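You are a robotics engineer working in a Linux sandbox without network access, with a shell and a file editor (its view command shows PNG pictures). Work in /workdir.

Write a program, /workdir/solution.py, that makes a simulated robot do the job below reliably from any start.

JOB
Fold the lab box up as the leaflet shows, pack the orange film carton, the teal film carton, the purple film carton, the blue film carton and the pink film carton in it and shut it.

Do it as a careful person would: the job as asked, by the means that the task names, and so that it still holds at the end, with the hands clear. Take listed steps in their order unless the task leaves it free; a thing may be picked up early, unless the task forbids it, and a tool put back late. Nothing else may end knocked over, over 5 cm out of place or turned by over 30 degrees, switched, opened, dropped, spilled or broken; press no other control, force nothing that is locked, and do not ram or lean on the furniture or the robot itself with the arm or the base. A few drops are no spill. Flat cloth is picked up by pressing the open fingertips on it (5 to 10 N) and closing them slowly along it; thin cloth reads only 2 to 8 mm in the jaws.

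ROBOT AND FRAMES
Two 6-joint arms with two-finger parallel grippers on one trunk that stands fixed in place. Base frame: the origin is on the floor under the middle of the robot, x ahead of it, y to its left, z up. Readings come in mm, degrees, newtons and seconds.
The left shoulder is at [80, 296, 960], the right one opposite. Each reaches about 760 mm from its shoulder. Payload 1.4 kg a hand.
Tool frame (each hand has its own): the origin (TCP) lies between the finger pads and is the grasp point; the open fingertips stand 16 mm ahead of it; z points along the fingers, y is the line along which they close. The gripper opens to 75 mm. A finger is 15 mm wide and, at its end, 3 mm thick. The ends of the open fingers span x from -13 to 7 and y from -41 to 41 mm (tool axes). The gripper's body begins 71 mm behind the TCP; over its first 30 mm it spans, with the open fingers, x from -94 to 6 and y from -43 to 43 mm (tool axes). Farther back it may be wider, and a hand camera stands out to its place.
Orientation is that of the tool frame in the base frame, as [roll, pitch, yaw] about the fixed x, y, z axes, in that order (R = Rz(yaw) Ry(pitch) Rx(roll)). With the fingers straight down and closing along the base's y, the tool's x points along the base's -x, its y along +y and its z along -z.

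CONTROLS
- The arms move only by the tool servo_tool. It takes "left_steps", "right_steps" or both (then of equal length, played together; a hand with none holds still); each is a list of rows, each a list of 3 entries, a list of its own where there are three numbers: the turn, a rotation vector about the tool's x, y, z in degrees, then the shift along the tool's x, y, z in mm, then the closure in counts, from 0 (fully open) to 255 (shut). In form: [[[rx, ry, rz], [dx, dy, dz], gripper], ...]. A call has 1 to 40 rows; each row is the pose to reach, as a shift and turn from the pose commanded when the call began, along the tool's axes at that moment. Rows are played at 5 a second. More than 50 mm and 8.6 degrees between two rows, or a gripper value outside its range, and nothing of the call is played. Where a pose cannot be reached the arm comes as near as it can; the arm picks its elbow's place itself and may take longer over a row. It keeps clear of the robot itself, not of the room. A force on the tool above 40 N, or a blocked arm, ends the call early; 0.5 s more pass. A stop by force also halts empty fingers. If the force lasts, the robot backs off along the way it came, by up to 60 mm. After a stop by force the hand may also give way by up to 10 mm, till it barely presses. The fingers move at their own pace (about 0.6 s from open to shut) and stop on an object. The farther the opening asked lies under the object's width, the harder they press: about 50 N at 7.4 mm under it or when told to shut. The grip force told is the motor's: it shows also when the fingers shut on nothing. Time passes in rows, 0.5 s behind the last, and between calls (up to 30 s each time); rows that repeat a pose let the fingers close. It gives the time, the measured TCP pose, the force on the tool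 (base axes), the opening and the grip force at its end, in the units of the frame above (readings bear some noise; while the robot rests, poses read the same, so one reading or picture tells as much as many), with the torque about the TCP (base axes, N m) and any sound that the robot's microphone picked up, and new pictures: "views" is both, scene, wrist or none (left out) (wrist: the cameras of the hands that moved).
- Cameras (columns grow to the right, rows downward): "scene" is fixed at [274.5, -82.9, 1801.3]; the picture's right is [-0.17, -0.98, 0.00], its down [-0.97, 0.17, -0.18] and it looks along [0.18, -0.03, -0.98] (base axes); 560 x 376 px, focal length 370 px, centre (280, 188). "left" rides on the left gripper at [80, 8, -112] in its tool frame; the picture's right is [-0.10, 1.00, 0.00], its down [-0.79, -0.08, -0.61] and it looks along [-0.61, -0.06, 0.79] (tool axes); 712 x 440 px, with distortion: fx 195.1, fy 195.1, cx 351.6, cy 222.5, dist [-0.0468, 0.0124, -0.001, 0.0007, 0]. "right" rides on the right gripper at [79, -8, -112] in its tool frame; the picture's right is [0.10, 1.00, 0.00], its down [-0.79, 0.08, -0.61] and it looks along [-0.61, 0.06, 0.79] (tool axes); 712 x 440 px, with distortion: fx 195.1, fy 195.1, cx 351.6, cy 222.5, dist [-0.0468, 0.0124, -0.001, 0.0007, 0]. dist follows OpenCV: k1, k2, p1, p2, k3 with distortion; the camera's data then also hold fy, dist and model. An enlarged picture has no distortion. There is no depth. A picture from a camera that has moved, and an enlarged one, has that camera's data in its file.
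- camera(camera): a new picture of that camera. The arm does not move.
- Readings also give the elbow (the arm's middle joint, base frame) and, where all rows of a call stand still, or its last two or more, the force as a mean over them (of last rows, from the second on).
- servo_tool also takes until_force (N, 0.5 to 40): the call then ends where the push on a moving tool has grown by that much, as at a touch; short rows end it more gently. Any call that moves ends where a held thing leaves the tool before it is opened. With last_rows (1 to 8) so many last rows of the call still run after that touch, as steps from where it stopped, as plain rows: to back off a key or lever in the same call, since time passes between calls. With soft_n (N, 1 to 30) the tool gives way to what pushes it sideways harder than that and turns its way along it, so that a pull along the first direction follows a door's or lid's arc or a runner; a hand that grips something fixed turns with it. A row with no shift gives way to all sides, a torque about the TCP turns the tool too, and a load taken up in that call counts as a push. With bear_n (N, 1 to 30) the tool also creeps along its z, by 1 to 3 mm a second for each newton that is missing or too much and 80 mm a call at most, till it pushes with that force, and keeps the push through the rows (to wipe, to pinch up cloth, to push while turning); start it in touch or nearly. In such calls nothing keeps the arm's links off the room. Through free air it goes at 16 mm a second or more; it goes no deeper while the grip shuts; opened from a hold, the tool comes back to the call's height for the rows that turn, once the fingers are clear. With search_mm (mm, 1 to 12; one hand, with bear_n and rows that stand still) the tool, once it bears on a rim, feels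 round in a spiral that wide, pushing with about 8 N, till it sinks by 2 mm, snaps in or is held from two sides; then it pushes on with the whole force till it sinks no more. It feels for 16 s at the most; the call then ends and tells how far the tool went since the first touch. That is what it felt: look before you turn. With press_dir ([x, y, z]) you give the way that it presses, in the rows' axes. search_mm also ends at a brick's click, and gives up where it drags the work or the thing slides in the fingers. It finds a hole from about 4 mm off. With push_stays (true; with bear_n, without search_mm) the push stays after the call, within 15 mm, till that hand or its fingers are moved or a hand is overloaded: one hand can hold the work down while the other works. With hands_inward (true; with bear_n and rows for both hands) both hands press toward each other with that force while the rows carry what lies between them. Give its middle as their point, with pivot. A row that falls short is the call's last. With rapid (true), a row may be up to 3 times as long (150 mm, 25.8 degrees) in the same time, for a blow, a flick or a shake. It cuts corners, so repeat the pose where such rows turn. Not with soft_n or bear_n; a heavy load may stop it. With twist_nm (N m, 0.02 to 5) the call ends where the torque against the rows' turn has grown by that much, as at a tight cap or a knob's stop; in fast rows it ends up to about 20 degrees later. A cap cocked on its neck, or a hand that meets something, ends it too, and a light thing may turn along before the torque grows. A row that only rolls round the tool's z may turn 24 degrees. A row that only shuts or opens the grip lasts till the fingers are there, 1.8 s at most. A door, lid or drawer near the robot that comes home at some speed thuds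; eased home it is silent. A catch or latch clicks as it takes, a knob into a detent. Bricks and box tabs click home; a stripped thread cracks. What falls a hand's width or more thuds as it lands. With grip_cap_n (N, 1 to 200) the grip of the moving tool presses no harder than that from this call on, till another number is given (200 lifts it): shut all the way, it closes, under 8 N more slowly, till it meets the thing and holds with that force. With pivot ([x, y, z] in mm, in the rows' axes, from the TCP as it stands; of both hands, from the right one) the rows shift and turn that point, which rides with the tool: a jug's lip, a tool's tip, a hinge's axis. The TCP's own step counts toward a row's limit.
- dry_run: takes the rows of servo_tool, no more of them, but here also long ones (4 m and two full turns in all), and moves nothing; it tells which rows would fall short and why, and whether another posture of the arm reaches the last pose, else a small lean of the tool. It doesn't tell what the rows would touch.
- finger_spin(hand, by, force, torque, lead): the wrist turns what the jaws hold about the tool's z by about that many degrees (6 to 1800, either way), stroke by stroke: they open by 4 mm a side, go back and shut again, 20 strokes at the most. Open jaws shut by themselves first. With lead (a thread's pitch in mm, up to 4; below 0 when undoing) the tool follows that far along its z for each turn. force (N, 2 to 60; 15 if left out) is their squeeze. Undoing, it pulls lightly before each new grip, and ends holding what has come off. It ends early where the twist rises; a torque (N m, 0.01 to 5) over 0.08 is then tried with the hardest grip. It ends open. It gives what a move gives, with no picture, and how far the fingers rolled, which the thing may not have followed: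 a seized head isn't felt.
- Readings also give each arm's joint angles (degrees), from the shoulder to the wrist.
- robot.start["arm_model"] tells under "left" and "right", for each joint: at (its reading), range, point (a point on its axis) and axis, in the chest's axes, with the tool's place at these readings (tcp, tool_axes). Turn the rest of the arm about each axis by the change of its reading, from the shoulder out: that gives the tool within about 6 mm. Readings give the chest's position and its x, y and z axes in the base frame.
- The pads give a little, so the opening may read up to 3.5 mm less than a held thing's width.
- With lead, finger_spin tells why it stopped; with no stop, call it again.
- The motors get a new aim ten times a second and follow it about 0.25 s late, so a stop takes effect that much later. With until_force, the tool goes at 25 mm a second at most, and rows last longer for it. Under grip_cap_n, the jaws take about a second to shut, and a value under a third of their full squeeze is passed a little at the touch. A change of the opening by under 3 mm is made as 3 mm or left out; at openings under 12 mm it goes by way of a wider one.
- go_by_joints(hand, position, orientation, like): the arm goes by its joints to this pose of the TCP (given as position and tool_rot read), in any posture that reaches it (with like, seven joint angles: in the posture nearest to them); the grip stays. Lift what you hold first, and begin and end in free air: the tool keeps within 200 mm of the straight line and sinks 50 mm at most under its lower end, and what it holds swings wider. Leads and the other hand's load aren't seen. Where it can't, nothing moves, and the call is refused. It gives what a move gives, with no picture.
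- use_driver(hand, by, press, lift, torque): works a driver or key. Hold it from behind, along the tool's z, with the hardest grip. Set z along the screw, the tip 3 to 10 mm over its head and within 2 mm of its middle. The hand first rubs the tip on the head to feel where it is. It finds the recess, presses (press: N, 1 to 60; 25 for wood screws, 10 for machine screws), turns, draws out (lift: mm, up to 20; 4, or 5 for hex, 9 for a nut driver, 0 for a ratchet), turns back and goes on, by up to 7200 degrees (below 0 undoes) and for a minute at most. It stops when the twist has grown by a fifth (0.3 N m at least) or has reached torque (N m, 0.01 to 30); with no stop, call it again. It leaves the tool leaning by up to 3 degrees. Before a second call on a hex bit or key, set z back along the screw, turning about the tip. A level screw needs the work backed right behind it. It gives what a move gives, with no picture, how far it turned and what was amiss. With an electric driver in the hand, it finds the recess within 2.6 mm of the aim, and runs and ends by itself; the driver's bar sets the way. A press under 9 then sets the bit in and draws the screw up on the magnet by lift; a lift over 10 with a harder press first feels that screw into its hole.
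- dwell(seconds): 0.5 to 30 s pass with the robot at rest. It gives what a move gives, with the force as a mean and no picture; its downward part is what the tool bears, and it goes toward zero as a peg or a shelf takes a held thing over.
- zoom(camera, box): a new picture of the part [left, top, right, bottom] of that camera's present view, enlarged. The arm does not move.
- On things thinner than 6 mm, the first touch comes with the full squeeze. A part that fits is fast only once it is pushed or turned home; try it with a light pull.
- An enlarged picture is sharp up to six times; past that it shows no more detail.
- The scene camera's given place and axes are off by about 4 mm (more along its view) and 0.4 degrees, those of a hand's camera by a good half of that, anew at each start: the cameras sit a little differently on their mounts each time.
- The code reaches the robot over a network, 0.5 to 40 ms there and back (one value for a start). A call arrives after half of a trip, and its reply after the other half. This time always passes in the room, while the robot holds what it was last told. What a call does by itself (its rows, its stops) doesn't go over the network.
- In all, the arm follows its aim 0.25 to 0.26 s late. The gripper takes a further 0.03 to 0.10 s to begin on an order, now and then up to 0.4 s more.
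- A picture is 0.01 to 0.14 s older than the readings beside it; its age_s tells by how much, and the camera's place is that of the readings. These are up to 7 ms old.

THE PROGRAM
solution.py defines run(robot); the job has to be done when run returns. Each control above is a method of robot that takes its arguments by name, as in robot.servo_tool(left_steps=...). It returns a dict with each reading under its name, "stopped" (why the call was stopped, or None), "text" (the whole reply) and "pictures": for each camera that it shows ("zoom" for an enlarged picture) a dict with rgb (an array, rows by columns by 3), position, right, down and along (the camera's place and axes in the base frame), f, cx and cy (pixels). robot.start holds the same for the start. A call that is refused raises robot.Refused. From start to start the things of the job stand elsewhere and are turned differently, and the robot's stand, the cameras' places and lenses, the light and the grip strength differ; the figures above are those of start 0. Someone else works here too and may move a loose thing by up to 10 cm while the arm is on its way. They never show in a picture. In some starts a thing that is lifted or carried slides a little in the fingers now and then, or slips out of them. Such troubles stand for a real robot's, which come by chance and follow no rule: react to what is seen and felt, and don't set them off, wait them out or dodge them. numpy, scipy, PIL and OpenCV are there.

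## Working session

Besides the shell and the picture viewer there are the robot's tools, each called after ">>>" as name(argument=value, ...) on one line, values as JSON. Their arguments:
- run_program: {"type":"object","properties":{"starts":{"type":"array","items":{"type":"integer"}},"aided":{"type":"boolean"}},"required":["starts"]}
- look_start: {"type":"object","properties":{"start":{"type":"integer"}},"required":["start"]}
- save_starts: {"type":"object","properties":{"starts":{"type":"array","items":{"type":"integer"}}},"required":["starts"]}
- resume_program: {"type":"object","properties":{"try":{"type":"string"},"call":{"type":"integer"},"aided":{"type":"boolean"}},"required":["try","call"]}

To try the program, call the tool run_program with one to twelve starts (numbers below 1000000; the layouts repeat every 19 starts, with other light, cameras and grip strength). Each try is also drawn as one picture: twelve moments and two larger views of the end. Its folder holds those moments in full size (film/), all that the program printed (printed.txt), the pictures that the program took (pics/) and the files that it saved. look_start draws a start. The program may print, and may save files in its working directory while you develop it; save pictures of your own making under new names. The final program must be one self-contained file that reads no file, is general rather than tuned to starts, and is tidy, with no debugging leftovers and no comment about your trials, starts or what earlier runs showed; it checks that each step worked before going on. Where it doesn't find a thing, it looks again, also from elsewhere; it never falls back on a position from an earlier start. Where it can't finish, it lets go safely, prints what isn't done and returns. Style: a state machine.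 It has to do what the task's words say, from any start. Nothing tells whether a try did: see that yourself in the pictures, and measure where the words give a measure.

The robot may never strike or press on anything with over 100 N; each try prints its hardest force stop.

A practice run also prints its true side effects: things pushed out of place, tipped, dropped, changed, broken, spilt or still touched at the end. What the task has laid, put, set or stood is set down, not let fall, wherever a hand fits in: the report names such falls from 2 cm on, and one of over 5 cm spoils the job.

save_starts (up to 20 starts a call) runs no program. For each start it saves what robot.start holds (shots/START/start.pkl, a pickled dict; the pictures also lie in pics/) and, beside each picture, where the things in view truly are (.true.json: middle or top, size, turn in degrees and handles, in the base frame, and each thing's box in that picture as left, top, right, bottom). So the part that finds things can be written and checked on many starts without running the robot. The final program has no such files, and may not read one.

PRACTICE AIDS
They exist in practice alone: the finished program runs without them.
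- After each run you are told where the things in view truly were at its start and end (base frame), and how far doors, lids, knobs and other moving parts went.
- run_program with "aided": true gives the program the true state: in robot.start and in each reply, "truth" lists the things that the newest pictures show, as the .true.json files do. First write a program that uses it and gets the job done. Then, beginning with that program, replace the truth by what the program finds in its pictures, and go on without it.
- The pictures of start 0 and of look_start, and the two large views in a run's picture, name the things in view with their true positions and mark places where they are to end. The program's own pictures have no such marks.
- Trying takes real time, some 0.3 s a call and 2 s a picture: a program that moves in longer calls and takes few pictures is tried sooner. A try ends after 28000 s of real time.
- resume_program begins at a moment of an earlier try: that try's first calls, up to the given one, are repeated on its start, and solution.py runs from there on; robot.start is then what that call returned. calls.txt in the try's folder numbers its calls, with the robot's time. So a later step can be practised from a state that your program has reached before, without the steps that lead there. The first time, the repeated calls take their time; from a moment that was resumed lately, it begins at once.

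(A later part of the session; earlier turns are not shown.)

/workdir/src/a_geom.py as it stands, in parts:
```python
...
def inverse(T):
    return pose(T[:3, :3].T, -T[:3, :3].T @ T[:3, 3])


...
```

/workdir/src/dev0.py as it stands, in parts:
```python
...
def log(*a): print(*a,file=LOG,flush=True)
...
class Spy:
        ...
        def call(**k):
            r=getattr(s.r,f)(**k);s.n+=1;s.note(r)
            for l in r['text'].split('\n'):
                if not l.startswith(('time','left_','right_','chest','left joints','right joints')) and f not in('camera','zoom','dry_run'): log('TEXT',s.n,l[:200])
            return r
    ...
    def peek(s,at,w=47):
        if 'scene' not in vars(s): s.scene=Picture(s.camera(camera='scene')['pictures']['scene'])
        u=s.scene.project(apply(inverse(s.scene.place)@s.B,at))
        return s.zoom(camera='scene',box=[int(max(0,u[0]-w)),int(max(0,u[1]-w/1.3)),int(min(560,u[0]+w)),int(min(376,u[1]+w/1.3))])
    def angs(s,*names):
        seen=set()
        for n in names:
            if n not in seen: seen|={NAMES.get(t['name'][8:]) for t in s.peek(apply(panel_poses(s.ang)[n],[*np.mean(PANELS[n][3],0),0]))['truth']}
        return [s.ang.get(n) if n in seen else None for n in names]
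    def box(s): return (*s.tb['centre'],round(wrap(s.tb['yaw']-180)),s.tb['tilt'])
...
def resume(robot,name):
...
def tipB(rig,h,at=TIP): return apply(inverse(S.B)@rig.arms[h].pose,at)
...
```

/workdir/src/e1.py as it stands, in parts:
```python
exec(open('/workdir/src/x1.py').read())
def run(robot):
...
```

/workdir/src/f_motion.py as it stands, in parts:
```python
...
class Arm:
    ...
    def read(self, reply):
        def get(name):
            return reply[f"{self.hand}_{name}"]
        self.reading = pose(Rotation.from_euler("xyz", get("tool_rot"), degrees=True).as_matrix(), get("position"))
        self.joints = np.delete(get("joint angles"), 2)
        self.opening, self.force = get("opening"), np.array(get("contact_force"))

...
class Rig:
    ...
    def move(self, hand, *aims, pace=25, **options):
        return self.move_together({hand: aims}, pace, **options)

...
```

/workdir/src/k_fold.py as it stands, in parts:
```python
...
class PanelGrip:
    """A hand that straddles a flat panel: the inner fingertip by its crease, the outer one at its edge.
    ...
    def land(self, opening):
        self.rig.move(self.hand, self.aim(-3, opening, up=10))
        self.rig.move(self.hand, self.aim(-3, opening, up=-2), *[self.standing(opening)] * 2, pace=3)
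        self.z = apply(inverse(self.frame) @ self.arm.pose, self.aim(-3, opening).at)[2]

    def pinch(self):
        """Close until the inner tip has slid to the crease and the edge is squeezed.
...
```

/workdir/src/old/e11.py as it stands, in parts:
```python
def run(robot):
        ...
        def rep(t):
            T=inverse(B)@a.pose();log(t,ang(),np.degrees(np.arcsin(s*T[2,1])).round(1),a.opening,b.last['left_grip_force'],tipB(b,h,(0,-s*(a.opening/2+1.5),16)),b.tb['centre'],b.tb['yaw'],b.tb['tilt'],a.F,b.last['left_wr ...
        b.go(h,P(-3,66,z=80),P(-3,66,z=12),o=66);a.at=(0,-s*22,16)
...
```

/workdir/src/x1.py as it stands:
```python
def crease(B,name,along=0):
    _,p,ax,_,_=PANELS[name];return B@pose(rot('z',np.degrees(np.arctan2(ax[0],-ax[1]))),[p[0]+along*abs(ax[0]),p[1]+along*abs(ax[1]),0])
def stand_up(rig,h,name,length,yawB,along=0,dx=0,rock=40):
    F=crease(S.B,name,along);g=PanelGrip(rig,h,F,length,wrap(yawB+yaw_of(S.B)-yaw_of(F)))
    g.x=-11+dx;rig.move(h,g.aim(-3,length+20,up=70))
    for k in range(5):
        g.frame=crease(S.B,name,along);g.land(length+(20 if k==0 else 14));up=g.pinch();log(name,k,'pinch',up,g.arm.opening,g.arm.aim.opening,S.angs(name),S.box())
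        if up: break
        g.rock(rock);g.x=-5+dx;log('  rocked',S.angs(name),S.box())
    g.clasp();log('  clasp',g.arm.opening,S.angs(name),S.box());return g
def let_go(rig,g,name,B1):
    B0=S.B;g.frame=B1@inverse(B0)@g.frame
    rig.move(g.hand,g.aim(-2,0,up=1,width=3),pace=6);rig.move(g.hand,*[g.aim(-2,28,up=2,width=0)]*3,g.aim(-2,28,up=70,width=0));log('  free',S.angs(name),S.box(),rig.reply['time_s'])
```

>>> run_program(starts=[8,5,17], aided=true)

```text
start 8: the program crashed; ended at 137 s after 70 calls; force stops 0; side effects: lab box is still touched; lab box left side is still touched; picture: runs/033_start8/film.png
truly, at the start (base frame, mm): lab box middle [332.0, 26.0, 741.0], turned 173.0 degrees; orange film carton middle [370.0, 309.0, 754.0], turned 34.0 degrees; lab box inside top [331.0, 25.0, 743.0], turned 173.0 degrees; teal film carton middle [511.0, 356.0, 754.0], turned -177.0 degrees; purple film carton middle [538.0, 54.0, 754.0], turned -69.0 degrees; blue film carton middle [502.0, -155.0, 758.0], turned -170.0 degrees; pink film carton middle [510.0, -221.0, 758.0], turned 180.0 degrees; lab box wall top middle [348.0, 154.0, 741.0], turned to -0.0 degrees (shut 90.0, open 0.0); lab box front wall middle [345.0, 126.0, 741.0], turned to -0.0 degrees (shut 90.0, open 0.0); lab box right front ear middle [240.0, 142.0, 741.0], turned to -0.0 degrees (shut 90.0, open 0.0); lab box inner wall middle [352.0, 180.0, 741.0], turned to 0.0 degrees (shut 90.0, open 0.0); lab box right side middle [227.0, 40.0, 741.0], turned to -0.0 degrees (shut 90.0, open 0.0); lab box left front ear middle [449.0, 115.0, 741.0], turned to -0.0 degrees (shut 90.0, open 0.0); lab box lid flap middle [295.0, -258.0, 741.0], turned to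 0.0 degrees (shut 90.0, open 0.0); lab box left side middle [436.0, 13.0, 741.0], turned to -0.0 degrees (shut 90.0, open 0.0); lab box back wall middle [319.0, -73.0, 741.0], turned to -0.0 degrees (shut 90.0, open 0.0)
truly, at the end (base frame, mm): lab box middle [312.0, 30.0, 741.0], turned 169.0 degrees; orange film carton middle [370.0, 309.0, 754.0], turned 34.0 degrees; lab box inside top [312.0, 28.0, 743.0], turned 169.0 degrees; teal film carton middle [511.0, 356.0, 754.0], turned -177.0 degrees; purple film carton middle [538.0, 54.0, 754.0], turned -69.0 degrees; blue film carton middle [502.0, -155.0, 758.0], turned -170.0 degrees; pink film carton middle [510.0, -221.0, 758.0], turned 180.0 degrees; lab box left side middle [398.0, 13.0, 765.0], turned to 74.2 degrees (shut 90.0, open 0.0); lab box left back ear middle [379.0, -85.0, 765.0], turned to 0.0 degrees (shut 90.0, open 0.0); lab box left front ear middle [418.0, 114.0, 765.0], turned to -0.0 degrees (shut 90.0, open 0.0); lab box front wall middle [331.0, 129.0, 742.0], turned to 0.3 degrees (shut 90.0, open 0.0); lab box back wall middle [293.0, -69.0, 742.0], turned to 0.0 degrees (shut 90.0, open 0.0); lab box wall top middle [336.0, 156.0, 742.0], turned to -0.0 degrees (shut 90.0, open 0.0); lab box inner wall middle [341.0, 182.0, 742.0], turned to -0.0 degrees (shut 90.0, open 0.0); lab box right side middle [208.0, 50.0, 742.0], turned to 0.0 degrees (shut 90.0, open 0.0); lab box lid flap middle [257.0, -252.0, 742.0], turned to 0.0 degrees (shut 90.0, open 0.0)
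truly, parts that move: lab box wall top turns from 90 (shut) to 0 (open) degrees: -0 at the start, -0 to -0 on the way, -0 at the end; lab box front wall turns from 90 (shut) to 0 (open) degrees: -0 at the start, -0 to 0.4 on the way, 0.3 at the end; lab box right front ear turns from 90 (shut) to 0 (open) degrees: -0 at the start, -0 to -0 on the way, -0 at the end; lab box inner wall turns from 90 (shut) to 0 (open) degrees: 0 at the start, 0 to 0 on the way, -0 at the end; lab box right side turns from 90 (shut) to 0 (open) degrees: -0 at the start, -0 to -0 on the way, 0 at the end; lab box left front ear turns from 90 (shut) to 0 (open) degrees: -0 at the start, -0 to -0 on the way, -0 at the end; lab box lid flap turns from 90 (shut) to 0 (open) degrees: 0 at the start, 0 to 0 on the way, 0 at the end; lab box left side turns from 90 (shut) to 0 (open) degrees: -0 at the start, -0 to 74.2 on the way, 74.2 at the end
Traceback (most recent call last):
  File "solution.py", line 596, in run
    g=stand_up(rig,'left','far side',47.7,-90,dx=-2.5);g.bend(48,10);log('  bent',S.angs('far side'),S.box());let_go(rig,g,'far side',W);save(rig)
  File "<string>", line 10, in stand_up
  File "solution.py", line 484, in clasp
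    self.rig.move(self.hand, *[self.aim(-3, opening, (0, 0, -12)) for opening in steps])
    ~~~~~~~~~~~~~^^^^^^^^^^^^^^^^^^^^^^^^^^^^^^^^^^^^^^^^^^^^^^^^^^^^^^^^^^^^^^^^^^^^^^^
  File "solution.py", line 385, in move
    return self.move_together({hand: aims}, pace, **options)
           ~~~~~~~~~~~~~~~~~~^^^^^^^^^^^^^^^^^^^^^^^^^^^^^^^
  File "solution.py", line 404, in move_together
    self.play(rows[first:first + 40], options)
    ~~~~~~~~~^^^^^^^^^^^^^^^^^^^^^^^^^^^^^^^^^
  File "solution.py", line 422, in play
    raise Trouble(short)
<run_path>.Trouble: stopped in row 7 (left hand): the held thing left the tool; the commanded pose is now the measured one

start 5: the program crashed; ended at 173 s after 77 calls; force stops 0; side effects: none; picture: runs/033_start5/film.png
truly, at the start (base frame, mm): lab box middle [328.0, 95.0, 741.0], turned 176.0 degrees; orange film carton middle [562.0, 38.0, 754.0], turned 94.0 degrees; lab box inside top [328.0, 93.0, 743.0], turned 176.0 degrees; teal film carton middle [519.0, -58.0, 754.0], turned 64.0 degrees; purple film carton middle [525.0, 155.0, 754.0], turned 114.0 degrees; blue film carton middle [514.0, -151.0, 758.0], turned -91.0 degrees; pink film carton middle [354.0, -290.0, 758.0], turned -5.0 degrees; lab box front wall middle [336.0, 196.0, 741.0], turned to -0.0 degrees (shut 90.0, open 0.0); lab box wall top middle [338.0, 223.0, 741.0], turned to -0.0 degrees (shut 90.0, open 0.0); lab box inner wall middle [340.0, 250.0, 741.0], turned to 0.0 degrees (shut 90.0, open 0.0); lab box left front ear middle [441.0, 190.0, 741.0], turned to -0.0 degrees (shut 90.0, open 0.0); lab box left side middle [434.0, 87.0, 741.0], turned to -0.0 degrees (shut 90.0, open 0.0); lab box right front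 ear middle [230.0, 205.0, 741.0], turned to -0.0 degrees (shut 90.0, open 0.0); lab box right side middle [223.0, 103.0, 741.0], turned to -0.0 degrees (shut 90.0, open 0.0); lab box lid flap middle [307.0, -191.0, 741.0], turned to 0.0 degrees (shut 90.0, open 0.0); lab box lid middle [314.0, -101.0, 741.0], turned to 0.0 degrees (shut 90.0, open 0.0)
truly, at the end (base frame, mm): lab box middle [326.0, 62.0, 742.0], turned -179.0 degrees; orange film carton middle [562.0, 38.0, 754.0], turned 94.0 degrees; lab box inside top [326.0, 60.0, 743.0], turned -179.0 degrees; teal film carton middle [519.0, -58.0, 754.0], turned 64.0 degrees; purple film carton middle [525.0, 155.0, 754.0], turned 114.0 degrees; blue film carton middle [514.0, -151.0, 758.0], turned -91.0 degrees; pink film carton middle [354.0, -290.0, 758.0], turned -5.0 degrees; lab box right side middle [221.0, 59.0, 742.0], turned to 0.0 degrees (shut 90.0, open 0.0); lab box right front ear middle [218.0, 162.0, 742.0], turned to 0.0 degrees (shut 90.0, open 0.0); lab box right back ear middle [223.0, -41.0, 742.0], turned to 0.2 degrees (shut 90.0, open 0.0); lab box front wall middle [324.0, 163.0, 742.0], turned to -0.0 degrees (shut 90.0, open 0.0); lab box back wall middle [329.0, -39.0, 742.0], turned to -0.0 degrees (shut 90.0, open 0.0); lab box wall top middle [323.0, 190.0, 741.0], turned to 0.0 degrees (shut 90.0, open 0.0); lab box lid flap middle [333.0, -225.0, 742.0], turned to 0.0 degrees (shut 90.0, open 0.0); lab box left side middle [410.0, 64.0, 766.0], turned to 84.1 degrees (shut 90.0, open 0.0); lab box inner wall middle [323.0, 217.0, 742.0], turned to -0.0 degrees (shut 90.0, open 0.0)
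truly, parts that move: lab box front wall turns from 90 (shut) to 0 (open) degrees: -0 at the start, -0 to 0.5 on the way, -0 at the end; lab box wall top turns from 90 (shut) to 0 (open) degrees: -0 at the start, -0 to -0 on the way, 0 at the end; lab box inner wall turns from 90 (shut) to 0 (open) degrees: 0 at the start, 0 to 0 on the way, -0 at the end; lab box left front ear turns from 90 (shut) to 0 (open) degrees: -0 at the start, -11.3 to -0 on the way, -1.2 at the end; lab box left side turns from 90 (shut) to 0 (open) degrees: -0 at the start, -0 to 141.6 on the way, 84.1 at the end; lab box right front ear turns from 90 (shut) to 0 (open) degrees: -0 at the start, -0 to -0 on the way, 0 at the end; lab box right side turns from 90 (shut) to 0 (open) degrees: -0 at the start, -0 to -0 on the way, 0 at the end; lab box lid flap turns from 90 (shut) to 0 (open) degrees: 0 at the start, 0 to 0 on the way, 0 at the end
Traceback (most recent call last):
  File "solution.py", line 597, in run
    g=stand_up(rig,'left','near side',47.7,-90,rock=32)
  File "<string>", line 7, in stand_up
  File "solution.py", line 456, in land
    self.rig.move(self.hand, self.aim(-3, opening, up=10))
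    ~~~~~~~~~~~~~^^^^^^^^^^^^^^^^^^^^^^^^^^^^^^^^^^^^^^^^^
  File "solution.py", line 385, in move
    return self.move_together({hand: aims}, pace, **options)
           ~~~~~~~~~~~~~~~~~~^^^^^^^^^^^^^^^^^^^^^^^^^^^^^^^
  File "solution.py", line 404, in move_together
    self.play(rows[first:first + 40], options)
    ~~~~~~~~~^^^^^^^^^^^^^^^^^^^^^^^^^^^^^^^^^
  File "solution.py", line 422, in play
    raise Trouble(short)
<run_path>.Trouble: a pose was out of reach

start 17: the program crashed; ended at 112 s after 59 calls; force stops 0; side effects: none; picture: runs/033_start17/film.png
truly, at the start (base frame, mm): lab box middle [349.0, 66.0, 741.0], turned -173.0 degrees; orange film carton middle [577.0, 151.0, 754.0], turned -70.0 degrees; lab box inside top [349.0, 64.0, 743.0], turned -173.0 degrees; teal film carton middle [582.0, 30.0, 754.0], turned -98.0 degrees; purple film carton middle [520.0, 50.0, 754.0], turned -84.0 degrees; blue film carton middle [550.0, -120.0, 758.0], turned -85.0 degrees; pink film carton middle [518.0, -232.0, 758.0], turned 179.0 degrees; lab box front wall middle [337.0, 166.0, 741.0], turned to -0.0 degrees (shut 90.0, open 0.0); lab box wall top middle [333.0, 193.0, 741.0], turned to -0.0 degrees (shut 90.0, open 0.0); lab box right front ear middle [232.0, 155.0, 741.0], turned to -0.0 degrees (shut 90.0, open 0.0); lab box right side middle [244.0, 53.0, 741.0], turned to -0.0 degrees (shut 90.0, open 0.0); lab box inner wall middle [330.0, 220.0, 741.0], turned to 0.0 degrees (shut 90.0, open 0.0); lab box left front ear middle [441.0, 181.0, 741.0], turned to -0.0 degrees (shut 90.0, open 0.0); lab box left side middle [454.0, 79.0, 741.0], turned to -0.0 degrees (shut 90.0, open 0.0); lab box back wall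 middle [362.0, -34.0, 741.0], turned to -0.0 degrees (shut 90.0, open 0.0); lab box right back ear middle [257.0, -46.0, 741.0], turned to 0.0 degrees (shut 90.0, open 0.0)
truly, at the end (base frame, mm): lab box middle [320.0, 58.0, 742.0], turned -175.0 degrees; orange film carton middle [577.0, 151.0, 754.0], turned -70.0 degrees; lab box inside top [321.0, 56.0, 743.0], turned -175.0 degrees; teal film carton middle [582.0, 30.0, 754.0], turned -98.0 degrees; purple film carton middle [503.0, 45.0, 754.0], turned -76.0 degrees; blue film carton middle [550.0, -120.0, 758.0], turned -85.0 degrees; pink film carton middle [518.0, -232.0, 758.0], turned 179.0 degrees; lab box right side middle [215.0, 49.0, 742.0], turned to 0.0 degrees (shut 90.0, open 0.0); lab box right front ear middle [207.0, 151.0, 742.0], turned to 0.0 degrees (shut 90.0, open 0.0); lab box right back ear middle [223.0, -51.0, 742.0], turned to 0.0 degrees (shut 90.0, open 0.0); lab box front wall middle [312.0, 158.0, 742.0], turned to 0.3 degrees (shut 90.0, open 0.0); lab box back wall middle [329.0, -43.0, 742.0], turned to -0.0 degrees (shut 90.0, open 0.0); lab box wall top middle [310.0, 185.0, 742.0], turned to -0.0 degrees (shut 90.0, open 0.0); lab box lid flap middle [344.0, -229.0, 742.0], turned to 0.0 degrees (shut 90.0, open 0.0); lab box inner wall middle [308.0, 212.0, 742.0], turned to -0.0 degrees (shut 90.0, open 0.0); lab box right lid wing middle [242.0, -149.0, 742.0], turned to 0.0 degrees (shut 90.0, open 0.0)
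truly, parts that move: lab box front wall turns from 90 (shut) to 0 (open) degrees: -0 at the start, -0 to 0.3 on the way, 0.3 at the end; lab box wall top turns from 90 (shut) to 0 (open) degrees: -0 at the start, -0 to -0 on the way, -0 at the end; lab box right front ear turns from 90 (shut) to 0 (open) degrees: -0 at the start, -0 to -0 on the way, 0 at the end; lab box right side turns from 90 (shut) to 0 (open) degrees: -0 at the start, -0 to -0 on the way, 0 at the end; lab box inner wall turns from 90 (shut) to 0 (open) degrees: 0 at the start, 0 to 0 on the way, -0 at the end; lab box left front ear turns from 90 (shut) to 0 (open) degrees: -0 at the start, -0 to 0.2 on the way, 0.2 at the end; lab box left side turns from 90 (shut) to 0 (open) degrees: -0 at the start, -0 to 43.1 on the way, 16.6 at the end; lab box back wall turns from 90 (shut) to 0 (open) degrees: -0 at the start, -0 to 3.1 on the way, -0 at the end
Traceback (most recent call last):
  File "solution.py", line 597, in run
    g=stand_up(rig,'left','near side',47.7,-90,rock=32)
  File "<string>", line 7, in stand_up
  File "solution.py", line 456, in land
    self.rig.move(self.hand, self.aim(-3, opening, up=10))
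    ~~~~~~~~~~~~~^^^^^^^^^^^^^^^^^^^^^^^^^^^^^^^^^^^^^^^^^
  File "solution.py", line 385, in move
    return self.move_together({hand: aims}, pace, **options)
           ~~~~~~~~~~~~~~~~~~^^^^^^^^^^^^^^^^^^^^^^^^^^^^^^^
  File "solution.py", line 404, in move_together
    self.play(rows[first:first + 40], options)
    ~~~~~~~~~^^^^^^^^^^^^^^^^^^^^^^^^^^^^^^^^^
  File "solution.py", line 422, in play
    raise Trouble(short)
<run_path>.Trouble: a pose was out of reach
```

```bash
cd /workdir && ./lg
```

```text
== runs/033_start17
calib left [-0.4  0.9 -1.   1.2 -0.  -1.9] 0.8178316263383187
calib right [-0.3  2.3 -3.3  3.3  1.5 -1.9] 0.9501701489215971
SAVED 20
far side 0 pinch False 51.6 47.7 [1.6] (350.0, 66.0, 741.0, 7, 0)
  rocked [0.1] (336.0, 65.0, 742.0, 6, 0)
far side 1 pinch False 50.0 47.7 [0.8] (339.0, 66.0, 741.0, 6, 0)
  rocked [20.9] (333.0, 66.0, 742.0, 5, 0)
far side 2 pinch True 32.7 31.699999999999992 [20.9] (333.0, 66.0, 742.0, 5, 0)
  clasp 0.0 [9.9] (300.0, 58.0, 747.0, 11, 4)
  bent [10.5] (292.0, 55.0, 756.0, 14, 10)
  free [16.6] (320.0, 58.0, 742.0, 5, 0) 108.1
SAVED 57
TEXT 59 left hand out of reach, approached as far as the arm can: row 1 (row 1: the arm would meet the robot's body; short by 31.0 mm and 2.0 degrees)
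== runs/033_start5
calib left [ 0.3 -0.4  0.6 -0.6  1.3  1. ] 0.7709390552854491
calib right [-0.9  1.5 -1.8  2.4  0.2  1. ] 1.0021818159178242
SAVED 20
far side 0 pinch False 49.2 47.7 [1.8] (328.0, 95.0, 741.0, -4, 0)
  rocked [0.0] (313.0, 96.0, 742.0, -5, 0)
far side 1 pinch False 50.3 47.7 [0.9] (315.0, 96.0, 741.0, -5, 0)
  rocked [0.1] (304.0, 97.0, 742.0, -6, 0)
far side 2 pinch False 51.1 47.7 [1.0] (306.0, 97.0, 741.0, -6, 0)
  rocked [4.5] (300.0, 98.0, 742.0, -6, 0)
far side 3 pinch False 49.2 47.7 [5.2] (301.0, 97.0, 741.0, -6, 0)
  rocked [12.4] (294.0, 98.0, 742.0, -7, 0)
far side 4 pinch False 49.2 47.7 [13.1] (296.0, 98.0, 741.0, -7, 0)
  rocked [26.3] (290.0, 99.0, 742.0, -8, 0)
  clasp 2.6 [86.4] (293.0, 97.0, 741.0, -7, 0)
  bent [141.6] (322.0, 92.0, 741.0, -8, 0)
  free [84.1] (326.0, 62.0, 742.0, 1, 0) 170.2
SAVED 75
TEXT 77 left hand out of reach, approached as far as the arm can: row 1 (row 1: the arm would meet the robot's body; short by 22.0 mm and 2.0 degrees)
== runs/033_start8
calib left [ 0.7 -0.5  0.9 -1.1  1.8  2.9] 0.9028614697087682
calib right [-0.3 -0.1  1.  -0.9  0.  -0.9] 0.7807378292476823
SAVED 20
far side 0 pinch False 50.6 47.7 [2.3] (332.0, 26.0, 741.0, -7, 0)
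  rocked [4.8] (326.0, 27.0, 742.0, -8, 0)
far side 1 pinch False 50.6 47.7 [6.6] (328.0, 27.0, 741.0, -8, 0)
  rocked [6.8] (323.0, 27.0, 742.0, -9, 0)
far side 2 pinch False 43.5 41.3 [9.3] (324.0, 27.0, 742.0, -9, 0)
  rocked [18.9] (311.0, 30.0, 742.0, -10, 0)
far side 3 pinch False 46.7 44.5 [20.3] (313.0, 29.0, 741.0, -10, 0)
  rocked [30.4] (309.0, 30.0, 742.0, -11, 0)
far side 4 pinch True 32.2 31.699999999999992 [47.3] (311.0, 30.0, 741.0, -11, 0)
TEXT 70 stopped in row 7 (left hand): the held thing left the tool; the commanded pose is now the measured one
```

```bash
cd /workdir && cat > src/e2.py <<'E'
exec(open('/workdir/src/x1.py').read())
def run(robot):
    rig=resume(robot,'033_start5_20');h='left';name='far side';ims=[]
    for c,pull,press,lean0,pace in ((47.7,8,26,-3,2.4),(47.7,4,26,-3,2.4),(47.7,0,26,-3,2.4),(47.7,0,16,-3,2.4),(47.7,3,10,-3,2.4),(47.7,0,33,-3,2.4),(47.7,4,26,-7,2.4),(53,4,26,-3,2.4)):
        g=PanelGrip(rig,h,crease(S.B,name),c,-90);g.PRESS=press;g.x=-13.5-(c-47.7);a=g.arm
        def standing(o):
            aim=g.aim(lean0,o,(0,0,-press));aim.at[1]*=.65;return aim
        g.standing=standing
        rig.move(h,g.aim(-3,c+20,up=30));g.land(c+20);g.pinch()
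        def rep(t):
            th=S.angs(name);T=inverse(S.B)@a.pose
            log('  ',t,th,np.degrees(np.arcsin(T[2,1])).round(1),a.opening,rig.reply['left_grip_force'],tipB(rig,h,(0,-(a.opening/2+1.5),16)),S.box()[:2],a.F)
        log('TRY',c,pull,press,lean0);rep('pinch');w=a.opening
        rig.move(h,g.aim(lean0,c,(-pull,0,-press),width=w));rep('pull')
        for lean in (3,8,12):
            rig.move(h,g.aim(lean,c,(-pull,0,-press),width=w),pace=pace);rep(lean)
            ims.append(rig.call('zoom',camera=h,box=[328,175,446,248])['pictures']['zoom']['rgb'])
            if S.ang[name]<3: break
        while S.ang[name]>3 and pull>-9:
            pull-=3;rig.move(h,g.aim(lean,c,(-pull,0,-press),width=w));rep('pull %d'%pull)
        rig.move(h,g.aim(lean,c,(0,0,-press)),g.aim(lean,c+10),g.aim(0,c+20,up=12));rep('free')
    pickle.dump(ims,open('ims.pkl','wb'))
E
./mk e2
```

```text
(no output)
```

>>> resume_program(try="033_start5", call=20, aided=true)

```text
start 5: the program crashed; ended at 35 s after 9 calls; force stops 0; side effects: lab box is still touched; lab box left side is still touched; picture: runs/034_start5/film.png
truly, at the start (base frame, mm): lab box middle [328.0, 95.0, 741.0], turned 176.0 degrees; orange film carton middle [562.0, 38.0, 754.0], turned 94.0 degrees; lab box inside top [328.0, 93.0, 743.0], turned 176.0 degrees; teal film carton middle [519.0, -58.0, 754.0], turned 64.0 degrees; purple film carton middle [525.0, 155.0, 754.0], turned 114.0 degrees; blue film carton middle [514.0, -151.0, 758.0], turned -91.0 degrees; pink film carton middle [354.0, -290.0, 758.0], turned -5.0 degrees; lab box front wall middle [336.0, 196.0, 741.0], turned to -0.0 degrees (shut 90.0, open 0.0); lab box wall top middle [338.0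, 223.0, 741.0], turned to -0.0 degrees (shut 90.0, open 0.0); lab box inner wall middle [340.0, 250.0, 741.0], turned to 0.0 degrees (shut 90.0, open 0.0); lab box left front ear middle [441.0, 190.0, 741.0], turned to -0.0 degrees (shut 90.0, open 0.0); lab box left side middle [434.0, 87.0, 741.0], turned to -0.0 degrees (shut 90.0, open 0.0); lab box right front ear middle [230.0, 205.0, 741.0], turned to -0.0 degrees (shut 90.0, open 0.0); lab box right side middle [223.0, 103.0, 741.0], turned to -0.0 degrees (shut 90.0, open 0.0); lab box lid flap middle [307.0, -191.0, 741.0], turned to 0.0 degrees (shut 90.0, open 0.0); lab box lid middle [314.0, -101.0, 741.0], turned to 0.0 degrees (shut 90.0, open 0.0)
truly, at the end (base frame, mm): lab box middle [328.0, 95.0, 741.0], turned 176.0 degrees; orange film carton middle [562.0, 38.0, 754.0], turned 94.0 degrees; lab box inside top [328.0, 93.0, 743.0], turned 176.0 degrees; teal film carton middle [519.0, -58.0, 754.0], turned 64.0 degrees; purple film carton middle [525.0, 155.0, 754.0], turned 114.0 degrees; blue film carton middle [514.0, -151.0, 758.0], turned -91.0 degrees; pink film carton middle [354.0, -290.0, 758.0], turned -5.0 degrees; lab box left side middle [433.0, 87.0, 742.0], turned to 2.3 degrees (shut 90.0, open 0.0); lab box left back ear middle [425.0, -13.0, 742.0], turned to 0.0 degrees (shut 90.0, open 0.0); lab box left front ear middle [441.0, 189.0, 742.0], turned to 0.0 degrees (shut 90.0, open 0.0); lab box back wall middle [320.0, -6.0, 741.0], turned to 0.0 degrees (shut 90.0, open 0.0); lab box front wall middle [335.0, 195.0, 742.0], turned to 0.0 degrees (shut 90.0, open 0.0); lab box wall top middle [337.0, 223.0, 742.0], turned to -0.0 degrees (shut 90.0, open 0.0); lab box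 inner wall middle [339.0, 250.0, 742.0], turned to -0.0 degrees (shut 90.0, open 0.0); lab box left lid wing middle [408.0, -111.0, 742.0], turned to 0.1 degrees (shut 90.0, open 0.0); lab box lid flap middle [306.0, -191.0, 742.0], turned to 0.0 degrees (shut 90.0, open 0.0)
truly, parts that move: lab box front wall turns from 90 (shut) to 0 (open) degrees: -0 at the start, -0 to -0 on the way, 0 at the end; lab box wall top turns from 90 (shut) to 0 (open) degrees: -0 at the start, -0 to -0 on the way, -0 at the end; lab box inner wall turns from 90 (shut) to 0 (open) degrees: 0 at the start, 0 to 0 on the way, -0 at the end; lab box left front ear turns from 90 (shut) to 0 (open) degrees: -0 at the start, -0 to -0 on the way, 0 at the end; lab box left side turns from 90 (shut) to 0 (open) degrees: -0 at the start, -0 to 2.3 on the way, 2.3 at the end; lab box right front ear turns from 90 (shut) to 0 (open) degrees: -0 at the start, -0 to -0 on the way, -0 at the end; lab box right side turns from 90 (shut) to 0 (open) degrees: -0 at the start, -0 to -0 on the way, -0 at the end; lab box lid flap turns from 90 (shut) to 0 (open) degrees: 0 at the start, 0 to 0 on the way, 0 at the end
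Traceback (most recent call last):
  File "solution.py", line 605, in run
    log('TRY',c,pull,press,lean0);rep('pinch');w=a.opening
                                  ~~~^^^^^^^^^
  File "solution.py", line 604, in rep
    log('  ',t,th,np.degrees(np.arcsin(T[2,1])).round(1),a.opening,rig.reply['left_grip_force'],tipB(rig,h,(0,-(a.opening/2+1.5),16)),S.box()[:2],a.F)
                                                                                                                                                  ^^^
AttributeError: 'Arm' object has no attribute 'F'
```

```bash
cd /workdir && ./lg
```

```text
== runs/034_start5
TRY 47.7 8 26 -3
```

```bash
cd /workdir && cat src/e2.py && cat src/k_fold.py && cat src/x1.py
```

```text
exec(open('/workdir/src/x1.py').read())
def run(robot):
    rig=resume(robot,'033_start5_20');h='left';name='far side';ims=[]
    for c,pull,press,lean0,pace in ((47.7,8,26,-3,2.4),(47.7,4,26,-3,2.4),(47.7,0,26,-3,2.4),(47.7,0,16,-3,2.4),(47.7,3,10,-3,2.4),(47.7,0,33,-3,2.4),(47.7,4,26,-7,2.4),(53,4,26,-3,2.4)):
        g=PanelGrip(rig,h,crease(S.B,name),c,-90);g.PRESS=press;g.x=-13.5-(c-47.7);a=g.arm
        def standing(o):
            aim=g.aim(lean0,o,(0,0,-press));aim.at[1]*=.65;return aim
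        g.standing=standing
        rig.move(h,g.aim(-3,c+20,up=30));g.land(c+20);g.pinch()
        def rep(t):
            th=S.angs(name);T=inverse(S.B)@a.pose
            log('  ',t,th,np.degrees(np.arcsin(T[2,1])).round(1),a.opening,rig.reply['left_grip_force'],tipB(rig,h,(0,-(a.opening/2+1.5),16)),S.box()[:2],a.F)
        log('TRY',c,pull,press,lean0);rep('pinch');w=a.opening
        rig.move(h,g.aim(lean0,c,(-pull,0,-press),width=w));rep('pull')
        for lean in (3,8,12):
            rig.move(h,g.aim(lean,c,(-pull,0,-press),width=w),pace=pace);rep(lean)
            ims.append(rig.call('zoom',camera=h,box=[328,175,446,248])['pictures']['zoom']['rgb'])
            if S.ang[name]<3: break
        while S.ang[name]>3 and pull>-9:
            pull-=3;rig.move(h,g.aim(lean,c,(-pull,0,-press),width=w));rep('pull %d'%pull)
        rig.move(h,g.aim(lean,c,(0,0,-press)),g.aim(lean,c+10),g.aim(0,c+20,up=12));rep('free')
    pickle.dump(ims,open('ims.pkl','wb'))


# ---------------------------------------------------------------- one hand on one flat panel

class PanelGrip:
    """A hand that straddles a flat panel: the inner fingertip by its crease, the outer one at its edge.
    The frame stands on the table under the crease, with x towards the edge. A lean is towards -x."""

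    PRESS, PULL = 26, 8

    def __init__(self, rig, hand, frame, length, yaw):
        self.rig, self.hand, self.frame, self.length, self.yaw = rig, hand, frame, length, yaw
        self.arm = rig.arms[hand]
        self.inner = -np.sign(np.sin(np.radians(-yaw)))
        self.x, self.z = -5.0, CARD

    def aim(self, lean, opening, force=(0, 0, 0), up=0, width=None):
        at = (0, self.inner * ((opening if width is None else width) / 2 + 1.5), TIP[2])
        return Aim(self.frame, (self.x, 0, self.z + up), rot("y", -lean) @ rot("z", self.yaw), opening, at, force)

    def standing(self, opening):
        """Both fingertips pressed down, the inner one harder."""
        aim = self.aim(-3, opening, (0, 0, -self.PRESS))
        aim.at[1] *= 0.65
        return aim

    def land(self, opening):
        self.rig.move(self.hand, self.aim(-3, opening, up=10))
        self.rig.move(self.hand, self.aim(-3, opening, up=-2), *[self.standing(opening)] * 2, pace=3)
        self.z = apply(inverse(self.frame) @ self.arm.pose, self.aim(-3, opening).at)[2]

    def pinch(self):
        """Close until the inner tip has slid to the crease and the edge is squeezed.
        True if the panel was steep enough to fold up between the fingers instead."""
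        opening = self.length
        self.rig.move(self.hand, *map(self.standing, np.arange(opening, self.arm.opening - 3, 3.2)[::-1]))
        while self.arm.opening - opening < 1.5:
            opening -= 3.2
            if opening < 0.6 * self.length:
                return True
            self.rig.move(self.hand, self.standing(opening))
        return False

    def rock(self, lean):
        """Roll over the inner tip, so that the outer one lifts the edge, and let go."""
        opening, width, force = self.arm.aim.opening, self.arm.opening, (-self.PULL, 0, -self.PRESS)
        self.rig.move(self.hand, self.aim(-3, opening, force, width=width), self.aim(lean, opening, force), pace=2.4)
        self.rig.wait(4)
        wide = self.length + 20
        self.rig.move(self.hand, self.aim(lean, opening, (0, 0, -self.PRESS)), self.aim(lean, opening + 5, (0, 0, -6)),
                      self.aim(lean, opening + 12), self.aim(lean, wide, up=12), self.aim(0, wide, up=12))

    def clasp(self):
        """Shut the fingers on the panel's faces."""
        steps = np.arange(self.arm.aim.opening - 4, 11, -4)
        self.rig.move(self.hand, *[self.aim(-3, opening, (0, 0, -12)) for opening in steps])
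        self.x += 2
        self.rig.move(self.hand, *[self.aim(-3, 0, (0, 0, -4), width=CARD)] * 3)

    def bend(self, lean, seconds):
        """Hold the clasped panel past upright: a crease keeps only part of its fold."""
        self.rig.move(self.hand, self.aim(lean, 0, (0, 0, -5), width=CARD), pace=6)
        self.rig.wait(seconds)
def crease(B,name,along=0):
    _,p,ax,_,_=PANELS[name];return B@pose(rot('z',np.degrees(np.arctan2(ax[0],-ax[1]))),[p[0]+along*abs(ax[0]),p[1]+along*abs(ax[1]),0])
def stand_up(rig,h,name,length,yawB,along=0,dx=0,rock=40):
    F=crease(S.B,name,along);g=PanelGrip(rig,h,F,length,wrap(yawB+yaw_of(S.B)-yaw_of(F)))
    g.x=-11+dx;rig.move(h,g.aim(-3,length+20,up=70))
    for k in range(5):
        g.frame=crease(S.B,name,along);g.land(length+(20 if k==0 else 14));up=g.pinch();log(name,k,'pinch',up,g.arm.opening,g.arm.aim.opening,S.angs(name),S.box())
        if up: break
        g.rock(rock);g.x=-5+dx;log('  rocked',S.angs(name),S.box())
    g.clasp();log('  clasp',g.arm.opening,S.angs(name),S.box());return g
def let_go(rig,g,name,B1):
    B0=S.B;g.frame=B1@inverse(B0)@g.frame
    rig.move(g.hand,g.aim(-2,0,up=1,width=3),pace=6);rig.move(g.hand,*[g.aim(-2,28,up=2,width=0)]*3,g.aim(-2,28,up=70,width=0));log('  free',S.angs(name),S.box(),rig.reply['time_s'])
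```

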